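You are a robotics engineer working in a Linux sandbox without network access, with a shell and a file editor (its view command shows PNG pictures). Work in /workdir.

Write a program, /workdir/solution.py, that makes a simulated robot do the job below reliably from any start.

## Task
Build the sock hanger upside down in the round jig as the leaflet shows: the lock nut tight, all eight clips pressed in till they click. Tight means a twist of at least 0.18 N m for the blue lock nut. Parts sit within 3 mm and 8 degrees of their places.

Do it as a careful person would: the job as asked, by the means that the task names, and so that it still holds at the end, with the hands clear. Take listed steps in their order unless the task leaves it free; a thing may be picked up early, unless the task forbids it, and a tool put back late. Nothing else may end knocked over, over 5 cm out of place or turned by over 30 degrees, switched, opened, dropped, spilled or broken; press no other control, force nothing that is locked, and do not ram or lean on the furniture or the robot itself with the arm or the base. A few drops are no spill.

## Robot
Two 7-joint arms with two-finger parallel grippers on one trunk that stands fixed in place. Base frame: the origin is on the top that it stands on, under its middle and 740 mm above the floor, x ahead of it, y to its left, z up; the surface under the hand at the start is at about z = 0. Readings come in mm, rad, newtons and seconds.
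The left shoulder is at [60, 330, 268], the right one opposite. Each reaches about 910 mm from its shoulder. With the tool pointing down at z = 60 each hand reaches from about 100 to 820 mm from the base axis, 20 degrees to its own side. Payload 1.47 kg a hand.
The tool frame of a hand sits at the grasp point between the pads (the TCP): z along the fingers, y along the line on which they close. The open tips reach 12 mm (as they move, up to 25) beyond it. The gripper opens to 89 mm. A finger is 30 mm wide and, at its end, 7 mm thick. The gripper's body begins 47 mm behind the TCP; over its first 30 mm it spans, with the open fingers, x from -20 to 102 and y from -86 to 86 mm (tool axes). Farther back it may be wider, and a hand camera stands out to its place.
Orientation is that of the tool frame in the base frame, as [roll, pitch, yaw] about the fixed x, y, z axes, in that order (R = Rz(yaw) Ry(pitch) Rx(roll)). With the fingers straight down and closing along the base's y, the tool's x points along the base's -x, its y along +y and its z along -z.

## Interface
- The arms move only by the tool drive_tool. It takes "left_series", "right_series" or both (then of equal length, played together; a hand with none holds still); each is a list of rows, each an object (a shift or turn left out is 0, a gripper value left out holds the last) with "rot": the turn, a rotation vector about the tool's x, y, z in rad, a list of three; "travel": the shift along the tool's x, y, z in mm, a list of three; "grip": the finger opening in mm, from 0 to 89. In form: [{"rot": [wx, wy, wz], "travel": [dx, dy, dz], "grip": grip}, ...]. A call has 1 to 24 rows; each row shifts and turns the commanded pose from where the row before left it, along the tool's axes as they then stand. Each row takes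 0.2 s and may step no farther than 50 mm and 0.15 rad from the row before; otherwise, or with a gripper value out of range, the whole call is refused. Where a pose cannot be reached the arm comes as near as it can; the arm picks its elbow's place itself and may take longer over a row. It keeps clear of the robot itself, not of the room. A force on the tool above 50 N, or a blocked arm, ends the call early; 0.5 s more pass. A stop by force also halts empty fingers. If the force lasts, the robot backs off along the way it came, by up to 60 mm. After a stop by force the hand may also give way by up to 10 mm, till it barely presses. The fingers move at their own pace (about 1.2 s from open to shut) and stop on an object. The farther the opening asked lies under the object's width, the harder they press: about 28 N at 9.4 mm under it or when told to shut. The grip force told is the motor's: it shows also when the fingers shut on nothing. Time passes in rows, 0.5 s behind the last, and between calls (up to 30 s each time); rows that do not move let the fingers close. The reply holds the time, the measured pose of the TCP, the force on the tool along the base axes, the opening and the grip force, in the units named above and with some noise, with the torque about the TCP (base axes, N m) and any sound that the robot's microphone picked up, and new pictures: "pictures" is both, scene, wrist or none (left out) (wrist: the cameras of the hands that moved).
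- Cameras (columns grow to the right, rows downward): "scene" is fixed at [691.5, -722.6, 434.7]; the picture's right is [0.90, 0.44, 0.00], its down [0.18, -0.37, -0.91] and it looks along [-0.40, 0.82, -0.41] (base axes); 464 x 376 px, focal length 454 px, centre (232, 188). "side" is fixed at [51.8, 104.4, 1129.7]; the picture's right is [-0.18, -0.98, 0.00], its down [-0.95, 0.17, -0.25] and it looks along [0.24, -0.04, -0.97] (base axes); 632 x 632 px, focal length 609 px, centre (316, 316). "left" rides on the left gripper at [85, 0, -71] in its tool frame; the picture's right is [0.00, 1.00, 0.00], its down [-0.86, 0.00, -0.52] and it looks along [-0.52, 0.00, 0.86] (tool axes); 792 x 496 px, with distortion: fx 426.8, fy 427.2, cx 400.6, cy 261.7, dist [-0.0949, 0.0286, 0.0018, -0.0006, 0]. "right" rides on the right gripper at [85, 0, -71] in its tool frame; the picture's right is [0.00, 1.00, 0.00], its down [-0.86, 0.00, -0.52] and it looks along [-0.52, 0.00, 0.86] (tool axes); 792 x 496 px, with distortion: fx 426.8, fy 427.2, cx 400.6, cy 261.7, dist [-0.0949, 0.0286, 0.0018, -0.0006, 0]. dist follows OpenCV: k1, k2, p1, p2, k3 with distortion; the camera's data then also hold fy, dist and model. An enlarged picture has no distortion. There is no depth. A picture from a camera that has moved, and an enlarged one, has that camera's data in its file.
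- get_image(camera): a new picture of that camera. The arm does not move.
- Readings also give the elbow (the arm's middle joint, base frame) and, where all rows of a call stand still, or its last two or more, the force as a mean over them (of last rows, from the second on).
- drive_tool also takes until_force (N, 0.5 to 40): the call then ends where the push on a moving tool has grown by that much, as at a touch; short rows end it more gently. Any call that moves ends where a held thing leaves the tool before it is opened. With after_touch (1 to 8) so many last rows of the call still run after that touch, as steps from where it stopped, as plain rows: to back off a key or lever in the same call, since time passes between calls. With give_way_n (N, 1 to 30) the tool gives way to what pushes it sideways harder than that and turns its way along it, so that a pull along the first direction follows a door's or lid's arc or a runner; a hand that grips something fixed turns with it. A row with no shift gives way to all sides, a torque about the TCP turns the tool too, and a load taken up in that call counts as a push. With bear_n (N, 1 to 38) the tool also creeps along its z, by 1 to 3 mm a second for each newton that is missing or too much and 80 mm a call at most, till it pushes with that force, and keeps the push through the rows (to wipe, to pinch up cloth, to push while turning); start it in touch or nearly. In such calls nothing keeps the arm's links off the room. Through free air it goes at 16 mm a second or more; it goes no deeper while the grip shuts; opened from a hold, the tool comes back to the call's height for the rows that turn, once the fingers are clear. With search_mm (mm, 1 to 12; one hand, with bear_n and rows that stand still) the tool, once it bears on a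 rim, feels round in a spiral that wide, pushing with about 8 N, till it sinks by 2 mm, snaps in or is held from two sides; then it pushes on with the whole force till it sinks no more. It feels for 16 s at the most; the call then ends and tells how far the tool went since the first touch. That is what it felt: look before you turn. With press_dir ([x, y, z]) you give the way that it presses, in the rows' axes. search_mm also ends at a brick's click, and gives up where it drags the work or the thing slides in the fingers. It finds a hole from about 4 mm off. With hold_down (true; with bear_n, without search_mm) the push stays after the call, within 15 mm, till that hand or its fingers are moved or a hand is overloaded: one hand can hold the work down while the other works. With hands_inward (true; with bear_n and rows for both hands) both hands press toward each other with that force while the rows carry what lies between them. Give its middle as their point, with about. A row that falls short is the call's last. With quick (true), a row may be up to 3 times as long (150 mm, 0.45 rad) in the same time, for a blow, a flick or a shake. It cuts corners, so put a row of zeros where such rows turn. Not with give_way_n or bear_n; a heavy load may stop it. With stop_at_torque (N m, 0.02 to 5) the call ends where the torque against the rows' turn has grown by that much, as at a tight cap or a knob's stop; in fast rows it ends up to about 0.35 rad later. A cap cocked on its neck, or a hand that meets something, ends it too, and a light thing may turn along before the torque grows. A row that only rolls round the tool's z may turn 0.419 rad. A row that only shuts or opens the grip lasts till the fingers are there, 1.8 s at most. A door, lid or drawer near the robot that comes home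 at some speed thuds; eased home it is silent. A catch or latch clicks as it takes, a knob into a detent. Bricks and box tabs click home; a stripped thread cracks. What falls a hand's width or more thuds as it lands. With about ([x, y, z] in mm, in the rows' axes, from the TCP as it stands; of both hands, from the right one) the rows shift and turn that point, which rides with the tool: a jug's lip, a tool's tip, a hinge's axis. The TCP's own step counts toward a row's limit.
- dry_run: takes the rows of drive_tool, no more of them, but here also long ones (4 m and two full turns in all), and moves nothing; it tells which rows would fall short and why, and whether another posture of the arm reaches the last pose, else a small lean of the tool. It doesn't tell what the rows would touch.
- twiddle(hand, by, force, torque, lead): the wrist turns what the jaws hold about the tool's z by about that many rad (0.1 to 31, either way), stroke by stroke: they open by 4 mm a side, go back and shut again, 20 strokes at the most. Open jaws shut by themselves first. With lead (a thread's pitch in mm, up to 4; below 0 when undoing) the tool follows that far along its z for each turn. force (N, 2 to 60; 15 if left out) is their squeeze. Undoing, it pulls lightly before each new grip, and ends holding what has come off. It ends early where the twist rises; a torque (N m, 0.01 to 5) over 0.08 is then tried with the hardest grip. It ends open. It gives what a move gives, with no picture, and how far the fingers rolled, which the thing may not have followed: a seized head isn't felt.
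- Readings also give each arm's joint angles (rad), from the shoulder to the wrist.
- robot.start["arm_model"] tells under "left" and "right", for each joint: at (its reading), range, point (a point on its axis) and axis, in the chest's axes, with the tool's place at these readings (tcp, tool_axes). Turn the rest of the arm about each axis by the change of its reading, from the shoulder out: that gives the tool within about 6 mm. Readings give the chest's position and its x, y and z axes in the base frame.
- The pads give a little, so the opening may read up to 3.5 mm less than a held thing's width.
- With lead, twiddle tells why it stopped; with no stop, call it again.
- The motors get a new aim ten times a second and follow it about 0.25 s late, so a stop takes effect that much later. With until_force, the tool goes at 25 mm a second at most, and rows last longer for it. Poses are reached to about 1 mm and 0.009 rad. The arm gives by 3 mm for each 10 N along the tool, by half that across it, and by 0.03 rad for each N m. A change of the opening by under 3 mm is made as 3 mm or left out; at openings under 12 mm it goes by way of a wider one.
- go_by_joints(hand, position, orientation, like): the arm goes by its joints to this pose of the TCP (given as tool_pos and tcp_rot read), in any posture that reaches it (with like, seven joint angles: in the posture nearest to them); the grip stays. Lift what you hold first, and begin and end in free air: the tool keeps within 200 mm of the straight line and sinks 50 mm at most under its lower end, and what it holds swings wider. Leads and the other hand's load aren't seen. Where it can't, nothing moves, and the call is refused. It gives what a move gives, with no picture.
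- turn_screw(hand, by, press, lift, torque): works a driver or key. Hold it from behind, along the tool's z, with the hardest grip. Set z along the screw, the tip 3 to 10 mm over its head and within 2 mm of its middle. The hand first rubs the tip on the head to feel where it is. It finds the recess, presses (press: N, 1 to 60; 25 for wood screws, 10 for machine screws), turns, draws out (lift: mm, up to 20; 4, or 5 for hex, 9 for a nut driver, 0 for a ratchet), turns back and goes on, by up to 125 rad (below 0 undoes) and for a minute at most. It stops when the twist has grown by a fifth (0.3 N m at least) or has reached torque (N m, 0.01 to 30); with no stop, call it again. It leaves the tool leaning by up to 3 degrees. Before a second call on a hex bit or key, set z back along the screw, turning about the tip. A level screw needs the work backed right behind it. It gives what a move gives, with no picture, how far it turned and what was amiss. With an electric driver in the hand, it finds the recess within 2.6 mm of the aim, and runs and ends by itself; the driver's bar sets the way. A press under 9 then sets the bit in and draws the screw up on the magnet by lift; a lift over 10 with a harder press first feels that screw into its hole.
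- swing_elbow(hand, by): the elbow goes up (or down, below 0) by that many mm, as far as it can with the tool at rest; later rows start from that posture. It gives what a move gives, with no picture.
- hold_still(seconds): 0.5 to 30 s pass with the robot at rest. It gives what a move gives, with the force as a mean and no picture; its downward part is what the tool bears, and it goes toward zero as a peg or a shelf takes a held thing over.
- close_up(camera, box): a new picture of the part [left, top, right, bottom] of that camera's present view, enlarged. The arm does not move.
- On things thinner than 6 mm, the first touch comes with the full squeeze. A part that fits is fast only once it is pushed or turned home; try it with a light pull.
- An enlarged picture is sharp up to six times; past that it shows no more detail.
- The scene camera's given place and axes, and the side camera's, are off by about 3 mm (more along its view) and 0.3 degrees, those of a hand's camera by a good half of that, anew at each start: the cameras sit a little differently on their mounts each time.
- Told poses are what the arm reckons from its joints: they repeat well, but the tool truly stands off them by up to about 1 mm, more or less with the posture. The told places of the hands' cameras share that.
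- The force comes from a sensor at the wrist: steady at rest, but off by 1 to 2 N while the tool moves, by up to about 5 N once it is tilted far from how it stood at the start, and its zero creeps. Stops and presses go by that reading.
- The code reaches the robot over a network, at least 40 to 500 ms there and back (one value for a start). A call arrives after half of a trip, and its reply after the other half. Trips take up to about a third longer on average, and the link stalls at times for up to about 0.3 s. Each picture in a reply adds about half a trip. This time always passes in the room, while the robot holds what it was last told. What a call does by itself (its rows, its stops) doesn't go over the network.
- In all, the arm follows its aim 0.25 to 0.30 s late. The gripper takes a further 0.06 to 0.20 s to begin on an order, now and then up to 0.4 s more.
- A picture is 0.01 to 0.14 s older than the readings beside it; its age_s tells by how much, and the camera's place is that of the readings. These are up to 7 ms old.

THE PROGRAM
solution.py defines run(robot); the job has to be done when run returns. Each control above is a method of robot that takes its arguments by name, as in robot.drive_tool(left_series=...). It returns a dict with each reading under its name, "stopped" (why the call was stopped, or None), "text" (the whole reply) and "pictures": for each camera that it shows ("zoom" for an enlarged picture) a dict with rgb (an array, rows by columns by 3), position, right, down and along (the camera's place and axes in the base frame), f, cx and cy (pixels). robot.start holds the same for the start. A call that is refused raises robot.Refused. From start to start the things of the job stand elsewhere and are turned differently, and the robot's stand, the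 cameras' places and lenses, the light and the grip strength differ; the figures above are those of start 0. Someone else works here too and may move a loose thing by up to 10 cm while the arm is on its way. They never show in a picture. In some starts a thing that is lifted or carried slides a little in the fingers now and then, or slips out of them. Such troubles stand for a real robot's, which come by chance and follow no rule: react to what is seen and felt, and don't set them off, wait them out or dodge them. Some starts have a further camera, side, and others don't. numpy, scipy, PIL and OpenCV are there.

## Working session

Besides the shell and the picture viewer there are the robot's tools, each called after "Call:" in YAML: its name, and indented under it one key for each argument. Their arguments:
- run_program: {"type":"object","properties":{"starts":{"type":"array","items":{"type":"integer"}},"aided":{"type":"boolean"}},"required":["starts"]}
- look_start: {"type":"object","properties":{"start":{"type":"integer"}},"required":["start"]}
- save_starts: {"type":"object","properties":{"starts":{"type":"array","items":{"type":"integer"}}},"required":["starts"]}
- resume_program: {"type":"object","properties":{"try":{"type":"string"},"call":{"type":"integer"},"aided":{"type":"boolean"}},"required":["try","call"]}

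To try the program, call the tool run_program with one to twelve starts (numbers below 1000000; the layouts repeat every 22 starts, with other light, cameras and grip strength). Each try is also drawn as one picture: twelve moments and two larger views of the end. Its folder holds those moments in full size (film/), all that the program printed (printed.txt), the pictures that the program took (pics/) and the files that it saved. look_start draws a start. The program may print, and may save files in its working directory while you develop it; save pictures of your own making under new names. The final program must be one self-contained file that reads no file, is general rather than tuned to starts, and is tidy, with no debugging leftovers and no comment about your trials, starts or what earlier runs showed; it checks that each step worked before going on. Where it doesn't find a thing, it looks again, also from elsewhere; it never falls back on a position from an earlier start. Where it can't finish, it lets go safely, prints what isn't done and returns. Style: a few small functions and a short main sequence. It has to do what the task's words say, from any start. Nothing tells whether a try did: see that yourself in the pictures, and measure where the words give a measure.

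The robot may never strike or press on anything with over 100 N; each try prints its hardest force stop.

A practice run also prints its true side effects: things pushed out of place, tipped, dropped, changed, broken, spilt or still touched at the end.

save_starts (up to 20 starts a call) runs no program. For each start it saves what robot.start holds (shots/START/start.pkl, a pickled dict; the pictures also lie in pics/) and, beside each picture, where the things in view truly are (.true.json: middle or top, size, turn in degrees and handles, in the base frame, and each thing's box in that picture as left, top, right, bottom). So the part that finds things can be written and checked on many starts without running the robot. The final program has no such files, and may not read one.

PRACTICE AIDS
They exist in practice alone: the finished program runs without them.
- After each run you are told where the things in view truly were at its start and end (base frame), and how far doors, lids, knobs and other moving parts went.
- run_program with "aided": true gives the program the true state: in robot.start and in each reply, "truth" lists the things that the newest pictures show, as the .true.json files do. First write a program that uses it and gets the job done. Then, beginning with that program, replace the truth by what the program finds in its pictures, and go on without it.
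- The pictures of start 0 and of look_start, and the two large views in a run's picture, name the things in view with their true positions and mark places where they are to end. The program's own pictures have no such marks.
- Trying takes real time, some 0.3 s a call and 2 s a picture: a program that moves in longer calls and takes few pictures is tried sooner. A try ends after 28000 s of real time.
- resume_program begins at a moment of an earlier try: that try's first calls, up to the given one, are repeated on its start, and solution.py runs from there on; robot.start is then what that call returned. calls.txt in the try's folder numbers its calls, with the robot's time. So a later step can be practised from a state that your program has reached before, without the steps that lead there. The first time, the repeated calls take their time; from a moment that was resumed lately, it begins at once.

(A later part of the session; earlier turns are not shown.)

```bash
cd /workdir; sed -n '/BUILT lock nut/,$p' runs/013_start5/log.txt | cut -c1-210 | head -42; echo; grep -B6 -m1 TROUBLE runs/013_start3/log.txt | cut -c1-200; tail -1 runs/013_start5/log.txt; ls runs/013_start5/film | tail -4
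```

```text
BUILT lock nut [3.08 -0.11 80.00 | 0.01 0.00 -89.45] 0.6
   reaches True [ 209.54 -175.62   54.04] twist 0.23 tilt 0 wrist 215
look v055 right 655.4 [ 209.1 -175.6  104.6] hd 59 J [ 0.4 -0.9  0.5  3.   0.5  1.  -0.6]
   fit inspect CLIP 0.41 n82 d [1.94 0.94 0.02 | 0.00 0.01 -21.18]
   fit inspect CLIP 0.26 n66 d [0.98 1.31 -0.01 | -0.00 -0.00 -0.08]
   fit inspect CLIP 0.79 n77 d [1.97 -0.25 -0.01 | -0.01 0.00 17.88]
   fit inspect CLIP 0.81 n77 d [1.72 -0.99 -0.01 | -0.01 0.00 -4.58]
   fit inspect CLIP 0.82 n78 d [1.23 -1.57 -0.00 | -0.01 0.00 -27.05]
   fit inspect CLIP 0.34 n77 d [0.10 -2.28 0.01 | -0.00 0.00 -38.21]
   fit inspect CLIP 0.49 n73 d [-0.28 -1.95 0.02 | 0.00 -0.01 18.77]
   fit inspect CLIP 0.43 n82 d [-1.43 -1.61 0.02 | -0.00 -0.01 1.29]
  . r 660.3 drive 7 {'until_force': 4} [ 211.4 -174.6   54.6] F [ 0.   0.4 -0.2] T [-0.06 -0.01  0.  ] w 23.6 J3 0.6 
  . r 661.5 drive 1 {} [ 211.3 -174.6   54.6] F [ 0.1  0.3 -0.1] T [-0.04  0.   -0.01] w 12.1 J3 0.6 
look v056 right 669.8 [314.4 178.4 147.9] hd 91 J [ 0.5  0.5  0.7  1.7 -0.4  1.  -0.2]
   fit measure_load CLIP 0.60 n48 d [0.99 0.79 -0.00 | -0.01 -0.00 2.30]
   fit measure_load CLIP 0.64 n44 d [1.33 0.61 1.54 | -0.15 -6.55 2.33]
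   fit measure_built JIG 0.96 n105 d [-0.57 0.00 0.06 | -0.00 -0.00 -0.16]
   fit measure_built teal 0.83 n105 d [2.70 2.98 0.00 | -0.00 0.00 -0.85]
   over [-0.01 -0.45 11.71] [0.03 0.11 0.15]
  . r 675.0 drive 8 {'until_force': 5} [313.9 181.2 126.9] F [0.  0.4 0.7] T [-0.06  0.    0.01] w 12.1 J3 0.7 stopped in row 8 (right hand): TOUCH
height 1.61
  . r 679.2 drive 18 {'until_force': 36} [314.6 182.5 125.4] F [ -4.2 -10.   28.4] T [-0.43  0.13  0.  ] w 12.1 J3 0.7 heard: snap
pressed 0.11
look v057 right 685.5 [313.6 180.2 153.6] hd 88 J [ 0.5  0.5  0.7  1.7 -0.3  1.  -0.2]
   fit measure_built JIG 1.00 n74 d [-0.28 -0.04 0.04 | -0.00 0.00 -0.04]
   fit measure_built CLIP 0.76 n78 d [0.66 -0.57 -0.00 | -0.00 0.00 -1.36]
BUILT clip [132.59 0.70 87.01 | -0.00 0.00 -0.64] 0.76
   reaches True [ 250.28 -205.86   54.03] twist 0.47 tilt 0 wrist 227
look v058 right 693.8 [ 250.4 -206.2  104.7] hd 59 J [ 0.3 -0.8  0.4  3.   0.4  0.9 -0.7]
   fit inspect CLIP 0.46 n82 d [0.82 0.42 0.02 | 0.00 0.01 -21.78]
   fit inspect CLIP 0.83 n77 d [0.80 0.52 -0.01 | -0.01 0.00 39.95]
   fit inspect CLIP 0.86 n77 d [0.94 0.18 -0.01 | -0.01 0.00 17.49]
   fit inspect CLIP 0.82 n77 d [0.91 -0.20 -0.01 | -0.01 0.00 -5.08]
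   fit inspect CLIP 0.71 n77 d [0.76 -0.52 0.01 | 0.00 -0.00 -26.46]
   fit inspect CLIP 0.38 n78 d [0.14 -1.20 0.01 | 0.00 -0.00 -40.34]
   fit inspect CLIP 0.49 n81 d [-0.06 -0.93 0.02 | 0.00 -0.01 21.16]
   fit inspect CLIP 0.46 n82 d [-0.59 -0.70 0.02 | -0.00 -0.01 0.67]
  . r 699.0 drive 8 {'until_force': 4} [ 251.4 -205.    53.4] F [ 0.   0.3 -0.4] T [-0.05  0.    0.01] w 23.9 J3 0.5 
  . r 700.2 drive 1 {} [ 251.5 -204.9   53.6] F [ 0.   0.3 -0.3] T [-0.06 -0.01  0.01] w 12.1 J3 0.5 
look v059 right 706.6 [314.7 -76.  147.3] hd 89 J [ 0.3 -0.3  0.5  2.6  0.2  0.8 -0.9]
   fit measure_load CLIP 0.73 n47 d [-0.46 0.68 0.00 | -0.01 0.00 2.00]
   fit measure_load CLIP 0.87 n46 d [-1.40 0.57 -1.66 | -0.29 1.84 1.79]

   fit measure_built teal 0.88 n228 d [0.89 0.11 0.01 | -0.00 0.01 -0.18]
BUILT teal arm [-21.87 -0.24 72.01 | -0.02 -0.00 179.73] 0.88
   reaches True [295.62 434.74  26.29] twist 1.28 tilt 0 wrist 258
look v033 left 278.0 [295.9 435.   76. ] hd 97 J [ 0.3 -0.6 -0.8  2.9 -0.7  0.8  1.8]
   fit inspect orange 0.48 n179 d [-0.04 0.58 0.20 | 0.00 -0.03 0.05]
   fit inspect orange 0.25 n192 d [0.12 -1.99 0.03 | 0.00 -0.00 1.48]
TROUBLE the orange arm is not where it was
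cpu 33.63
08_584s.png
09_707s.png
10_829s.png
11_966s.png
```

View /workdir/runs/013_start5/film.png

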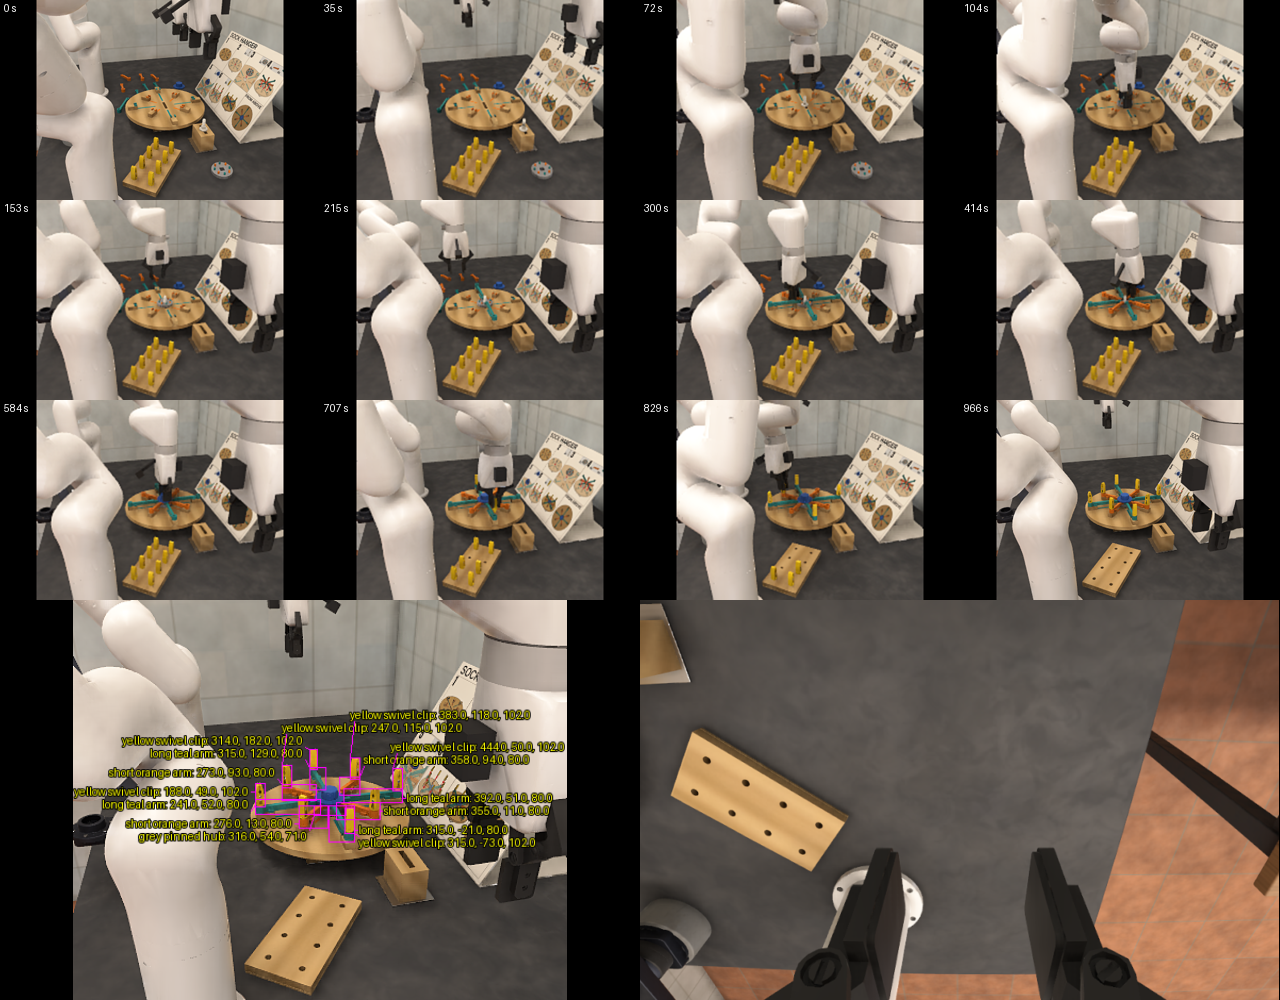

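```bash
cd /workdir; wc -l dev/*.py; cat dev/build.sh; cat dev/p1_base.py dev/p2_shapes.py
```

```text
   55 dev/dbg.py
   19 dev/dbg0.py
   34 dev/e1.py
   42 dev/e2.py
   69 dev/e3.py
   29 dev/e4.py
   15 dev/e5.py
   44 dev/lib0.py
   69 dev/meas.py
    9 dev/mont.py
   78 dev/p1_base.py
  151 dev/p2_shapes.py
  259 dev/p3_vision.py
  119 dev/p4_hand.py
   60 dev/p5_kinds.py
  229 dev/p6_bench.py
   92 dev/p7_job.py
   19 dev/s1.py
   20 dev/s2.py
   21 dev/show.py
   47 dev/vt.py
 1480 total
cd /workdir; cat dev/p[1-7]_*.py $@ > solution.py; python3 -c "import solution" ; rm -f log.txt; rm -rf __pycache__
"""Builds the sock hanger in its jig: hook, hub, eight arms, lock nut, eight clips.

Lengths are in mm and poses are 4 x 4 matrices in the base frame. A hand's "heading" is the
compass direction of its tool x, the side that carries the camera.
"""
from dataclasses import dataclass
from functools import cached_property

import cv2
import numpy as np
from scipy.ndimage import gaussian_filter1d
from scipy.optimize import least_squares
from scipy.spatial import ConvexHull
from scipy.spatial.transform import Rotation


class Trouble(Exception):
    """A step did not work."""


# ---------------------------------------------------------------- poses

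def pose_of(position=(0, 0, 0), turn=(0, 0, 0)):
    pose = np.eye(4)
    pose[:3, :3] = cv2.Rodrigues(np.array(turn, float))[0]
    pose[:3, 3] = position
    return pose


def level(position, yaw=0.0):
    return pose_of(position, (0, 0, yaw))


def tool_down(position, heading, lean=0.0):
    return level(position, heading) @ pose_of(turn=(np.pi, 0, 0)) @ pose_of(turn=(0, lean, 0))


def shifted(pose, shift):
    return pose_of(shift) @ pose


def raised(pose, height):
    return shifted(pose, (0, 0, height))


def apply(pose, points):
    return np.asarray(points, float) @ pose[:3, :3].T + pose[:3, 3]


def turn_of(pose):
    return Rotation.from_matrix(pose[:3, :3]).as_rotvec()


def yaw_of(pose):
    return np.arctan2(pose[1, 0] - pose[0, 1], pose[0, 0] + pose[1, 1])


def heading_of(pose):
    return np.arctan2(pose[0, 1], -pose[1, 1])


def tilt_of(pose):
    return np.arccos(np.clip(pose[2, 2], -1, 1))


def wrap(angle, period=2 * np.pi):
    return (angle + period / 2) % period - period / 2


def unit(angle):
    return np.array([np.cos(angle), np.sin(angle), 0.0])


def bearing(vector):
    return np.arctan2(vector[1], vector[0])


inv, norm = np.linalg.inv, np.linalg.norm


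# ---------------------------------------------------------------- shapes of the things

JIG_TOP, JIG_RADIUS, REST_TOP, PIN_CIRCLE, TRAY_TOP = 58.0, 144.0, 72.0, 21.5, 16.0
WRIST_LENGTH = 247.0


class Solid:
    """A convex piece. Its colour names the contrast that its outline is found by."""

    def __init__(self, vertices, colour=None):
        self.vertices, self.colour = np.asarray(vertices, float), colour
        self.faces = np.unique(ConvexHull(self.vertices).equations.round(4), axis=0)

    def hides(self, eye, points, grow, reach=1.0):
        """Which sight lines pass through it, grown by grow, up to reach times the way to their point."""
        outside = self.faces[:, :3] @ eye + self.faces[:, 3] - grow
        rate = (points - eye) @ self.faces[:, :3].T + 1e-9
        crossing = -outside / rate
        return np.where(rate < 0, crossing, 0).max(1) < np.where(rate > 0, crossing, 99).min(1).clip(max=reach)

    def filling(self, pitch=4.0):
        low, high = self.vertices.min(0), self.vertices.max(0)
        axes = [np.linspace(a, b, int((b - a) / pitch) + 2) for a, b in zip(low, high)]
        grid = np.stack(np.meshgrid(*axes), -1).reshape(-1, 3)
        return np.vstack([self.vertices, grid[(grid @ self.faces[:, :3].T + self.faces[:, 3]).max(1) < 0.01]])


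class Shape:
    """Solids, and rims on upper faces: (anticlockwise corners, contrast of the inside)."""

    def __init__(self, solids, rims=(), folds=1):
        self.solids, self.rims, self.folds = solids, rims, folds
        self.vertices = np.vstack([s.vertices for s in solids])
        self.middle = (self.vertices.min(0) + self.vertices.max(0)) / 2
        self.radius = norm(self.vertices - self.middle, axis=1).max()
        self.centres = np.array([s.vertices.mean(0) for s in solids])
        self.radii = np.array([norm(s.vertices - c, axis=1).max() for s, c in zip(solids, self.centres)])

    def in_line(self, eye, points):
        """The numbers of the solids that may stand in line with the eye and one of the points."""
        rays, toward = points - eye, self.centres - eye
        along = toward @ (rays / norm(rays, axis=1, keepdims=True)).T
        return np.flatnonzero(((toward ** 2).sum(1)[:, None] - along.clip(0) ** 2 < (self.radii[:, None] + 1) ** 2).any(1))

    @cached_property
    def cloud(self):
        return np.vstack([s.filling() for s in self.solids])


def circle(radius, z, centre=(0, 0, 0), count=32):
    return np.array([radius * unit(a) for a in np.linspace(0, 2 * np.pi, count + 1)]) + (*centre[:2], z)


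def oblong(x0, x1, half, z, y=0.0):
    return np.array([(x0, y + half, z), (x0, y - half, z), (x1, y - half, z), (x1, y + half, z), (x0, y + half, z)])


def turned(profile, colour, centre=(0, 0, 0), count=32):
    return Solid(np.vstack([circle(r, z, centre, count)[1:] for r, z in profile]), colour)


def block(x0, x1, half, z0, z1, colour=None, y=0.0, yaw=0.0):
    corners = np.vstack([oblong(x0, x1, half, z, y)[1:] for z in (z0, z1)])
    return Solid(apply(level((0, 0, 0), yaw), corners), colour)


def spoke_colour(spoke):
    return "orange" if spoke % 2 else "teal"


def arm_length(colour):
    return 106.0 if colour == "teal" else 70.0


def make_jig():
    solids = [turned([(JIG_RADIUS, 44), (JIG_RADIUS, JIG_TOP)], None, count=48), block(-50, 50, 35, 0, 44)]
    rims = [(oblong(-24.3, 24.3, 4.6, JIG_TOP), "dark")]
    for spoke in range(8):
        colour, yaw = spoke_colour(spoke), spoke * np.pi / 4
        end = PIN_CIRCLE + arm_length(colour)
        solids.append(block(end - 25, end + 8, 9, JIG_TOP, REST_TOP, yaw=yaw))
        solids += [block(end - 25, end - 13, 2.3, REST_TOP, REST_TOP + 5.5, y=y, yaw=yaw) for y in (-6.9, 6.9)]
        stripe = np.roll(oblong(35, end - 27, 3, JIG_TOP)[:4], 1, axis=0)
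        rims.append((apply(level((0, 0, 0), yaw), stripe), colour))
    return Shape(solids, rims, folds=2)


def make_hook():
    """The whole hook, and the head that shows while it hangs in a slot."""
    post = [block(-5.9, 5.9, 5.9, 3.8, 13, "pale"), turned([(5.1, 13), (5.1, 36), (4.2, 38)], "pale", count=16)]
    bend = [(17 * np.cos(a), 0, 17 * np.sin(a) - 31.5) for a in np.radians(np.linspace(141, 365, 9))]
    spine = np.array([(0, 0, 0), (0, 0, -10.7), *bend])
    rings = [apply(pose_of(point, (0, np.arctan2(along[0], along[2]), 0)), circle(4, 0, count=12)[1:])
             for point, along in zip(spine, np.gradient(spine, axis=0))]
    loop, flange = [Solid(np.vstack(pair), "pale") for pair in zip(rings, rings[1:])], [(13, 0), (13, 3.8)]
    return (Shape([turned(flange, "pale")] + post + loop, [(circle(4.2, 38), "any")]),
            Shape([turned(flange, None)] + post, [(circle(13, 3.8), "pale")], folds=2))


def make_stand(head):
    rims = head.rims + [(oblong(-24.3, 24.3, 4.6, 0), "dark"), (oblong(-36, 36, 22, 0), "wood")]
    return Shape(head.solids + [block(-36, 36, 22, -JIG_TOP, 0)], rims, folds=2)


def make_hub():
    pins = [turned([(2.75, 10), (2.75, 15.3), (1.75, 17)], spoke_colour(k), PIN_CIRCLE * unit(k * np.pi / 4), 12)
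            for k in range(8)]
    return Shape([turned([(29.4, 0), (29.4, 10)], "any", count=48)] + pins, [(oblong(-6.35, 6.35, 6.35, 10), "any")], 4)


def make_arm(colour):
    end = (arm_length(colour), 0, 0)
    solids = [turned([(7.3, 0), (7.3, 8)], colour), turned([(8.8, 0), (8.8, 15)], colour, end),
              block(6, 17, 4, 0, 8, colour), block(15.5, end[0] - 7.5, 3.9, 0, 11.7, colour)]
    return Shape(solids, [(circle(3.25, 8), "dark"), (circle(5.35, 15, end), "dark"), (circle(8.8, 15, end), "light")])


def make_clip():
    def jaws(*profile):
        return Solid(np.vstack([oblong(-x, x, 5.9, z)[1:] for x, z in profile]), "yellow")
    return Shape([turned([(2.7, -10), (3.9, -8.2), (3.9, 0)], "yellow", count=16), turned([(7.3, 0), (7.3, 2.4)], "yellow"),
                  jaws((7.2, 2.4), (5.9, 17)), jaws((5.9, 17), (5.9, 31), (3.0, 40))], folds=2)


JIG, HUB, CLIP = make_jig(), make_hub(), make_clip()
HOOK, HOOK_HEAD = make_hook()
STAND = make_stand(HOOK_HEAD)
ARMS = {colour: make_arm(colour) for colour in ("teal", "orange")}
NUT = Shape([turned([(27.3, 0), (27.3, 4)], "blue", count=48), turned([(14.4, 4), (14.4, 21)], "blue")],
            [(circle(14.1, 21), "light")], folds=36)
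COLUMN = Shape([turned([(64, 0), (64, 12)], None), turned([(48, 12), (48, 260)], None)])


def tip_reach(opening):
    """How far the finger tips stand out beyond the TCP."""
    return np.interp(opening, (0, 15, 30, 45, 60, 75, 89), (24.8, 25.1, 24.8, 23.4, 21.0, 17.2, 12.0))


def gripper_boxes(opening):
    """Lower and upper corners, in the tool frame, of fingers, knuckles, body, camera and cable box."""
    tip, gap = tip_reach(opening), opening / 2
    boxes = [((-22, -58, -150), (22, 58, -47)), ((20, -22, -105), (102, 22, -47)), ((-75, -30, -170), (40, 30, -85))]
    for x, out, back, front in ((15, 7, 50, 0), (9, 14, 50, 9), (19, 35, 75, 48)):
        boxes += [((-x, gap, tip - back), (x, gap + out, tip - front)), ((-x, -gap - out, tip - back), (x, -gap, tip - front))]
    return np.array(boxes, float)


def finger_shape(opening):
    return Shape([block(a[0], b[0], (b[1] - a[1]) / 2, a[2], b[2], y=(a[1] + b[1]) / 2) for a, b in gripper_boxes(opening)[3:]])
```

```bash
cd /workdir; cat dev/p3_vision.py
```

```text
# ---------------------------------------------------------------- seeing

CONTRASTS = {"teal": (-1, 1, 0), "orange": (1, -1.1, -0.2), "blue": (-1, 0, 1), "yellow": (-0.3, 1, -1.1),
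             "pale": (-0.3, 0, 1), "wood": (1, 0, -1), "light": (0.4, 0.4, 0.4), "dark": (-0.4, -0.4, -0.4)}
HUES = {"teal": (150, 200, 0.3), "orange": (8, 33, 0.58), "blue": (205, 245, 0.35), "yellow": (40, 66, 0.62),
        "wood": (24, 52, 0.27)}


class View:
    """A picture with its camera; covers are the (shape, pose) pairs that may hide what is sought."""

    def __init__(self, picture, error=np.zeros(6), gains=1.0, offset=(0, 0, 0)):
        self.lens, self.covers = picture, []
        self.rgb = (picture["rgb"] * gains).astype(np.float32)
        axes = Rotation.from_matrix(np.array([picture[k] for k in ("right", "down", "along")]).T)
        self.told = pose_of(picture["position"] + np.array(offset), axes.as_rotvec())
        self.pose = self.told @ pose_of(error[:3], error[3:])
        self.size = np.array(self.rgb.shape[1::-1])
        self.focal = np.array([picture["f"], picture.get("fy", picture["f"])])
        self.centre = np.array([picture["cx"], picture["cy"]]) - 0.5
        self.dist = np.array(picture.get("dist", np.zeros(5)), float)

    def project(self, points, camera=None):
        x, y, z = apply(inv(self.pose if camera is None else camera), points).T
        x, y = (x / z.clip(1)).clip(-1.6, 1.6), (y / z.clip(1)).clip(-1.6, 1.6)
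        k1, k2, p1, p2, k3 = self.dist
        r = x * x + y * y
        gain = 1 + r * (k1 + r * (k2 + r * k3))
        bent = (x * gain + 2 * p1 * x * y + p2 * (r + 2 * x * x), y * gain + p1 * (r + 2 * y * y) + 2 * p2 * x * y)
        return np.stack(bent, -1) * self.focal + self.centre

    def on_level(self, pixels, z):
        flat = (np.reshape(pixels, (-1, 1, 2)) - self.centre) / self.focal
        flat = cv2.undistortPoints(flat, np.eye(3), self.dist)[:, 0]
        rays = np.c_[flat, np.ones(len(flat))] @ self.pose[:3, :3].T
        return (self.pose[:3, 3] + rays * (z - self.pose[2, 3]) / rays[:, 2:].clip(max=-0.02)).squeeze()

    def scale(self, point):
        """Pixels per mm at a point."""
        return self.focal[0] / max(apply(inv(self.pose), point)[2], 1)

    def shows(self, points, margin=4):
        pixels = self.project(points)
        return ((pixels > margin) & (pixels < self.size - margin)).all(-1)

    def uncovered(self, points, covers):
        free = self.shows(points)
        for shape, pose in covers:
            back = inv(pose)
            eye, local = apply(back, self.pose[:3, 3]), apply(back, points)
            for number in shape.in_line(eye, local):
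                free &= ~shape.solids[number].hides(eye, local, grow=0.8, reach=0.985)
        return free

    @cached_property
    def hsv(self):
        return cv2.split(cv2.cvtColor(cv2.GaussianBlur(self.rgb, (0, 0), 0.8) / 255, cv2.COLOR_RGB2HSV))

    def mask(self, colour):
        hue, saturation, value = self.hsv
        if colour == "pale":
            return (saturation < 0.25) & (value > 1.45 * np.median(value[(saturation < 0.25) & (value > 0.14)].clip(max=0.45)))
        low, high, least = HUES[colour]
        return (hue > low) & (hue < high) & (saturation > least) & (value > 0.12)


def strung(corners, pixels, spacing):
    """Points and directions along a polyline, evenly spaced in the picture."""
    way = np.r_[0, np.cumsum(norm(np.diff(pixels, axis=0), axis=1))]
    count = int(np.clip(way[-1] / spacing, 8, 90))
    at = (np.arange(count) + 0.5) / count * way[-1]
    leg = np.clip(np.searchsorted(way, at) - 1, 0, len(corners) - 2)
    along = corners[leg + 1] - corners[leg]
    share = (at - way[leg]) / np.maximum(way[leg + 1] - way[leg], 1e-9)
    return corners[leg] + along * share[:, None], along / norm(along, axis=1, keepdims=True)


def edges(view, shape, pose, covers):
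    """The visible edge points of a shape: (points, directions, contrasts), in the shape's frame."""
    eye, spacing = apply(inv(pose), view.pose[:3, 3]), max(2.5, 1.6 * view.scale(apply(pose, shape.middle)))
    lines = [(corners, colour, -1) for corners, colour in shape.rims if corners[0, 2] < eye[2]]
    for number, solid in enumerate(shape.solids):
        if solid.colour:
            pixels = view.project(apply(pose, solid.vertices)).astype(np.float32)
            hull = cv2.convexHull(pixels, clockwise=True, returnPoints=False).ravel()
            lines.append((solid.vertices[np.r_[hull, hull[0]]], solid.colour, number))
    columns = []
    for corners, colour, owner in lines:
        points, along = strung(corners, view.project(apply(pose, corners)), spacing)
        columns.append((points, along, [colour] * len(points), [owner] * len(points)))
    points, along, colours, owners = (np.concatenate(column) for column in zip(*columns))
    free = view.uncovered(apply(pose, points), view.covers + list(covers))
    outward = np.cross(points - eye, along)
    probes = points + 0.6 * (owners >= 0)[:, None] * outward / (norm(outward, axis=1, keepdims=True) + 1e-9)
    for number in shape.in_line(eye, points):
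        solid = shape.solids[number]
        alike = (owners >= 0) & (colours == solid.colour)
        free &= (owners == number) | ~solid.hides(eye, probes, -0.25, np.where(alike, 9, 1))
    return points[free], along[free], colours[free]


def match(view, shape, pose, covers, reach):
    """Seeks each edge point across its edge, within reach mm: (points, pixels, normals, found)."""
    points, along, colours = edges(view, shape, pose, covers)
    if len(points) == 0:
        return points, points[:, :2], points[:, :2], np.zeros(0, bool)
    pixels = view.project(apply(pose, points))
    tangents = view.project(apply(pose, points + 0.1 * along)) - pixels
    tangents /= norm(tangents, axis=1, keepdims=True) + 1e-9
    normals = tangents[:, ::-1] * (-1, 1)
    span = np.ceil(max(2.0, reach * view.scale(apply(pose, shape.middle))))
    steps = np.arange(-span - 3, span + 3.1, 0.5)
    grid = (pixels[:, None] + normals[:, None] * steps[:, None]).astype(np.float32)
    profile = sum(cv2.remap(view.rgb, grid + np.float32(k * tangents[:, None]), None, cv2.INTER_LINEAR,
                            borderMode=cv2.BORDER_REPLICATE) for k in (-1, 0, 1)) / 3
    slopes = gaussian_filter1d(profile, 1.8, axis=1, order=1) * 2
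    weights = np.array([CONTRASTS.get(colour, (0, 0, 0)) for colour in colours])
    fall = np.where((colours == "any")[:, None], norm(slopes, axis=2) / 2, -np.einsum("nsc,nc->ns", slopes, weights))
    best = np.argmax((fall * np.exp(-0.7 * (steps / span) ** 2))[:, 6:-6], axis=1) + 6
    rows = np.arange(len(points))
    for _ in range(2):
        best += np.argmax([fall[rows, best + k] for k in (-1, 0, 1)], axis=0) - 1
    before, peak, after = (fall[rows, best + k] for k in (-1, 0, 1))
    found = (peak > 2.0) & (peak >= before) & (peak >= after)
    offsets = steps[best] + 0.25 * ((before - after) / np.minimum(before - 2 * peak + after, -1e-6)).clip(-2, 2)
    return points, pixels + normals * offsets[:, None], normals, found


def misfit(view, pose, matched, camera=None):
    """Distances in mm between edge points and the edges found for them."""
    points, pixels, normals, found = matched
    world = apply(pose, points[found])
    gaps = ((view.project(world, camera) - pixels[found]) * normals[found]).sum(1)
    return gaps / view.scale(world.mean(0)) if found.any() else gaps


def softened(gaps, limit):
    return np.sign(gaps) * limit * np.sqrt(np.log1p((gaps / limit) ** 2))


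FLAT = (20, 20, 0.3, 0.002, 0.002, 1.0)
FREE = (20, 20, 20, 1.0, 1.0, 1.0)


def fit(views, shape, guess, slack=FLAT, covers=(), reach=5.0, axes=np.eye(4)):
    """The pose near a guess that fits the pictures, and the share of its edges that is seen there.

    slack tells how far it may shift along and turn about the given axes, at the shape's middle.
    """
    pivot, slack = axes.copy(), np.array(slack)
    pivot[:3, 3] = apply(guess, shape.middle)
    held = inv(pivot) @ guess

    def pose_at(change):
        return pivot @ pose_of(change[:3] * slack[:3], change[3:] * slack[3:]) @ held

    def gaps_at(change):
        return np.concatenate([misfit(view, pose_at(change), m) for view, m in zip(views, matches)])

    change = np.zeros(6)
    for span in np.r_[reach, np.geomspace(reach, 0.8, 4)]:
        matches = [match(view, shape, pose_at(change), covers, span) for view in views]
        gaps, step = gaps_at(change), np.zeros(6)
        if len(gaps) < 8:
            return guess, 0.0
        rates = np.array([gaps_at(change + nudge) - gaps for nudge in np.eye(6) * 1e-3]) * 1e3
        for _ in range(8):
            weighted = rates / (1 + ((gaps + step @ rates) * 3 / span) ** 2)
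            step = -np.linalg.solve(weighted @ rates.T + np.eye(6) / 2, weighted @ gaps + change / 2)
        change = change + step
    good = abs(gaps_at(change)) < max(0.35, 0.7 / views[0].scale(pivot[:3, 3]))
    return pose_at(change), float(good.sum() / max(sum(len(m[0]) for m in matches), 20))


def silhouette(view, shape, pose, corner, size):
    canvas = np.zeros(size[::-1], np.uint8)
    for solid in shape.solids[:-1] if shape is STAND else shape.solids:
        pixels = (view.project(apply(pose, solid.vertices)) - corner) * 8
        cv2.fillConvexPoly(canvas, cv2.convexHull(pixels.astype(np.int32)), 1, shift=3)
    return canvas.astype(np.float32)


def likeliest(view, shape, stances, mask, pixel, wander):
    """For each stance, the level poses near a pixel whose silhouettes are most like the mask."""
    results = []
    for stance, folds in stances:
        middle = apply(stance, shape.middle)
        centre = view.on_level(pixel, middle[2])
        half = int(shape.radius * view.scale(centre) * 1.35) + 5
        pixel = np.round(pixel).astype(int)
        patch = cv2.getRectSubPix(mask, (2 * (half + wander) + 1,) * 2, tuple(map(float, pixel)))
        border, trials = np.ones((2 * int(1.5 * view.scale(centre)) + 3,) * 2), []
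        for yaw in np.arange(0, 2 * np.pi / folds - 0.01, min(7 / norm(shape.vertices[:, :2] - shape.middle[:2], axis=1).max(), 0.4)):
            pose = level((*centre[:2], 0), yaw) @ pose_of((-middle[0], -middle[1], 0)) @ stance
            stencil = silhouette(view, shape, pose, pixel - half, (2 * half + 1,) * 2)
            overlap = cv2.matchTemplate(patch, 1.6 * stencil - 0.6 * cv2.dilate(stencil, border), cv2.TM_CCORR)
            _, most, _, at = cv2.minMaxLoc(overlap)
            trials.append((most / max(stencil.sum(), 1), shifted(pose, view.on_level(pixel + at - wander, middle[2]) - centre)))
        results += trials
    least = max(0.3, 0.75 * max(share for share, _ in results))
    return [pose for share, pose in results if share > least]


def spot(view, shape, colour, stances, where, covers=(), least=0.55):
    """All things of one shape in a picture, among the places that pass where: [(pose, score)]."""
    mask, things = view.mask(colour).astype(np.float32), []
    count, labels, stats, centres = cv2.connectedComponentsWithStats(mask.astype(np.uint8))
    height = apply(stances[0][0], shape.middle)[2]
    for label in range(1, count):
        centre, blob = view.on_level(centres[label], height), labels == label
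        area = silhouette(view, shape, shifted(stances[0][0], centre - apply(stances[0][0], shape.middle)),
                          0, tuple(view.size)).sum() if stats[label, 4] > 40 and where(centre) else 0
        while 0.35 * area < blob.sum() < 6 * area:
            pixels = np.argwhere(blob)[:, ::-1]
            wander = int(np.ptp(pixels, axis=0).max() * (0.5 if len(pixels) > 1.3 * area else 0.35)) + 2
            fits = [fit([view], shape, guess, covers=covers, reach=4)
                    for guess in likeliest(view, shape, stances, mask, pixels.mean(0), wander)]
            pose, score = max(fits, key=lambda f: f[1], default=(None, 0))
            if score < least:
                break
            things.append((pose, score))
            taken = cv2.dilate(silhouette(view, shape, pose, 0, tuple(view.size)), np.ones((5, 5))) > 0
            if not (blob & taken).any():
                break
            blob &= ~taken
    return things


def white_balance(picture):
    """Gains that make the grey of the table neutral."""
    view = View(picture)
    _, saturation, value = view.hsv
    grey = np.median(view.rgb[(saturation < 0.25) & (value > 0.14) & (value < 0.45)], axis=0)
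    return grey[1] / grey * (1.04, 1, 0.96)


def sampled(view, layer, points):
    """A picture layer's values at points in the room; 0.5 where the picture doesn't show them."""
    flat = points.reshape(-1, 3)
    columns, rows = view.project(flat).round().astype(int).clip(0, view.size - 1).T
    return np.where(view.shows(flat, 0), layer[rows, columns], 0.5).reshape(points.shape[:-1]).astype(np.float32)


def spot_jig(view):
    """The jig's pose and its score, from its round wooden top, its stripes and its slot."""
    grid = np.stack(np.meshgrid(np.arange(0, 760, 4.0), np.arange(-460, 540, 4.0), [JIG_TOP]), -1)[:, :, 0]
    radii = 4 * np.hypot(*np.mgrid[-42:43, -42:43])
    disc = np.select([radii < JIG_RADIUS, radii < JIG_RADIUS + 22], [1.0, -1.5])
    wood = cv2.filter2D(sampled(view, view.mask("wood"), grid) - 0.5, -1, disc, borderType=cv2.BORDER_CONSTANT)
    centre = grid.reshape(-1, 3)[wood.argmax()] * (1, 1, 0)
    stripes = np.array([r * unit(k * np.pi / 2) + (0, 0, JIG_TOP) for k in range(4) for r in range(36, 100, 2)])
    guesses = [level(centre + (x, y, 0), yaw) for x in range(-12, 13, 3) for y in range(-12, 13, 3)
               for yaw in np.radians(np.arange(0, 90, 2))]
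    teal = sampled(view, view.mask("teal"), np.array([apply(guess, stripes) for guess in guesses]))
    best = guesses[teal.sum(1).argmax()]
    fits = [fit([view], JIG, best @ level((0, 0, 0), yaw), reach=4) for yaw in (0, np.pi / 2)]
    return max(fits, key=lambda f: f[1])
```

```bash
cd /workdir; cat dev/p4_hand.py dev/p5_kinds.py
```

```text
# ---------------------------------------------------------------- the hands

def rows_along(way):
    steps = [inv(a) @ b for a, b in zip(way, way[1:])]
    return [{"travel": step[:3, 3].tolist(), "rot": turn_of(step).tolist()} for step in steps]


class Hand:
    """An arm with its gripper and camera; jig is the jig's pose as this arm measures it."""

    def __init__(self, robot, side):
        self.robot, self.side, self.state = robot, side, robot.start
        self.sign = 1 if side == "left" else -1
        self.shoulder = np.array(robot.start["arm_model"][side]["point"][0]) * (1, 1, 0)
        self.gains, self.camera_error = white_balance(robot.start["pictures"][side]), np.zeros(6)
        self.mount = inv(self.pose) @ View(robot.start["pictures"][side]).told
        self.aim, self.jig = self.pose, None

    def read(self, name):
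        return np.array(self.state[f"{self.side}_{name}"], float)

    @property
    def pose(self):
        return pose_of(self.read("tool_pos"), Rotation.from_euler("xyz", self.read("tcp_rot")).as_rotvec())

    @property
    def width(self):
        return float(self.read("gripper_width"))

    def call(self, control, **arguments):
        self.state = getattr(self.robot, control)(**arguments)
        return self.state

    def drive(self, rows, **options):
        for first in range(0, len(rows), 24):
            reply = self.call("drive_tool", **{self.side + "_series": rows[first:first + 24]}, **options)
            if reply["stopped"]:
                break
        return reply

    def grip(self, opening):
        self.drive([{"grip": float(opening)}])

    def wrist(self, pose):
        """From the foot of the arm to its wrist, at a tool pose."""
        return apply(pose, (0, 0, -WRIST_LENGTH)) - self.shoulder

    def twist(self, pose):
        """How far the last joint is from the middle of its range, at a tool pose."""
        return wrap(heading_of(pose) - bearing(self.wrist(pose)))

    def way(self, start, goal, step, curved=False):
        """Poses on a straight line, or on a curve round the shoulder with the wrist turning through its middle."""
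        here, there = start[:3, 3] - self.shoulder, goal[:3, 3] - self.shoulder
        roll, bend = wrap(heading_of(goal) - heading_of(start)), 0
        if curved:
            joint, bend = self.sign * self.read("joint angles")[6], wrap(bearing(there) - bearing(here))
            swing = wrap(bearing(self.wrist(goal)) - bearing(self.wrist(start)))
            roll = self.twist(goal) - joint - wrap(self.twist(start) - joint) + swing
        lean = turn_of(inv(level((0, 0, 0), roll) @ start) @ goal)
        there = apply(level((0, 0, 0), -bend), there)
        length = norm(there - here) + abs(bend) * max(norm(here[:2]), norm(there[:2]))
        way = []
        for t in np.linspace(0, 1, int(np.ceil(max(length / step, (abs(roll) + norm(lean)) / 0.145, 1))) + 1):
            way.append(level((0, 0, 0), roll * t) @ start @ pose_of(turn=lean * t))
            way[-1][:3, 3] = self.shoulder + apply(level((0, 0, 0), bend * t), here + (there - here) * t)
        return way

    def move(self, goal, step=30, curved=False, **options):
        """Moves to a goal, taking out half of what the last move missed by; tells why it was stopped, if it was."""
        start, miss = self.pose, inv(self.aim) @ self.pose
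        if norm(miss[:3, 3]) < 1.5 and norm(turn_of(miss)) < 0.015:
            start = self.aim @ pose_of(miss[:3, 3] / 2, turn_of(miss) / 2)
        stopped = self.drive(rows_along(self.way(start, goal, step, curved)), **options)["stopped"]
        self.aim = self.pose if stopped else goal
        return stopped

    def travel(self, goal, height):
        """Rises to a clear height, swings over and comes down at the goal."""
        legs = [(raised(self.pose, height - self.pose[2, 3]), 30, False)] * int(self.pose[2, 3] < height - 3)
        legs.append((raised(goal, max(height - goal[2, 3], 0)), 40, True))
        legs += [(goal, 25, False)] * int(goal[2, 3] < height)
        for leg in legs:
            stopped = self.move(*leg)
            if stopped:
                raise Trouble(f"the {self.side} hand was stopped: {stopped}")

    def reaches(self, goal, height):
        """Asks the robot whether it could travel to a goal."""
        above = raised(goal, max(height - goal[2, 3], 0))
        lifted = raised(self.pose, max(height - self.pose[2, 3], 0))
        swing = self.way(lifted, above, 40, curved=True)
        way = [self.pose] + swing[:-1][::len(swing) // 16 + 1] + [above, goal]
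        return "every row is in reach" in self.robot.dry_run(**{self.side + "_series": rows_along(way)})["text"]

    def look(self):
        picture = self.drive([{}], pictures="wrist")["pictures"][self.side]
        view = View(picture, self.camera_error, self.gains)
        view.covers = [(finger_shape(self.width), self.pose)]
        return view

    def viewpoint(self, point, distance, heading):
        """The upright tool pose whose camera looks at a point from a distance."""
        tool = tool_down((0, 0, 0), heading)
        camera = tool @ self.mount
        return shifted(tool, point - camera[:3, 3] - distance * camera[:3, 2])

    def park(self):
        self.travel(tool_down((330, 450 * self.sign, 280), 0), 280)

    def straighten(self):
        """Puts the elbow back over the arm's own plane when it has drifted off."""
        if abs(self.read("joint angles")[2]) > 1.1:
            self.park()
            like = [-self.sign * bearing(self.wrist(self.pose)), -0.65, 0, 2.4, 0, 1.35, self.sign * self.twist(self.pose)]
            self.call("go_by_joints", hand=self.side, position=self.read("tool_pos").tolist(),
                      orientation=self.read("tcp_rot").tolist(), like=like)


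# ---------------------------------------------------------------- the parts and how to take them

@dataclass(eq=False)
class Grasp:
    """Tool poses in a part's frame: where the fingers shut, and where the tool sits once they have."""
    shut: np.ndarray
    sits: np.ndarray
    width: float
    opening: float
    cost: float


@dataclass(eq=False)
class Kind:
    """A kind of part: it waits at the height rest, looks like waiting there, and goes in from entry above its seat."""
    name: str
    count: int
    side: str
    colour: str
    shape: Shape
    waiting: Shape
    rest: float
    entry: float
    grasps: list


@dataclass(eq=False)
class Part:
    kind: Kind
    pose: np.ndarray


def grasp_of(x, floor, heading, width, play, lean=0.0, roll=0.0, cost=0.0):
    """The grasp at x along a part whose lowest finger corner stays at the height floor."""
    opening = width + 2 * play
    rise = 15 * abs(np.sin(lean)) + (opening / 2 + 7) * abs(np.sin(roll))
    tips, back = tool_down((x, 0, floor + rise), heading), pose_of((0, 0, -tip_reach(width)))
    return Grasp(tips @ pose_of(turn=(roll, 0, 0)) @ pose_of(turn=(0, lean, 0)) @ back,
                 tips @ pose_of(turn=(0, lean, 0)) @ back, width, opening, cost + rise / 2 + 4 * abs(roll))


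def arm_kind(colour):
    places = (53, 42, 62) if colour == "teal" else (27,)
    leans, rolls = np.radians([0, 8, -8, 16, -16, 25, -25]), np.radians([0, 7, -7, 14, -14, 20, -20, 26, -26])
    grasps = [grasp_of(x, 1.3, heading, 8, 5, lean, roll, cost=0.3 * (x != places[0]) + 0.5 * (heading == 0))
              for x in places for heading in (0, np.pi) for lean in leans for roll in rolls
              if 15 * abs(lean) + 16 * abs(roll) < 7.8]
    return Kind(colour + " arm", 4, "left", colour, ARMS[colour], ARMS[colour], 0, 7, grasps)


QUARTERS, TWELFTHS = np.arange(4) * np.pi / 2, np.arange(12) * np.pi / 6
HOOKS = Kind("hook", 1, "right", "pale", HOOK, STAND, JIG_TOP, 53, [grasp_of(0, 14.5, h, 10.8, 9) for h in (0, np.pi)])
HUBS = Kind("hub", 1, "right", "pale", HUB, HUB, 0, 34, [grasp_of(0, 1.3, h, 58.8, 7) for h in TWELFTHS])
NUTS = Kind("lock nut", 1, "left", "blue", NUT, NUT, 0, 17, [grasp_of(0, 6, h, 29, 8) for h in TWELFTHS])
CLIPS = Kind("clip", 8, "right", "yellow", CLIP, CLIP, TRAY_TOP, 10,
             [grasp_of(0, 13, h, 11.8 + abs(np.sin(h)), 6, lean, cost=0.5 * abs(np.sin(h)))
              for h in QUARTERS for lean in np.radians([0, 8, -8, 16, -16, 24, -24])])
ARM_KINDS = {colour: arm_kind(colour) for colour in ARMS}
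```

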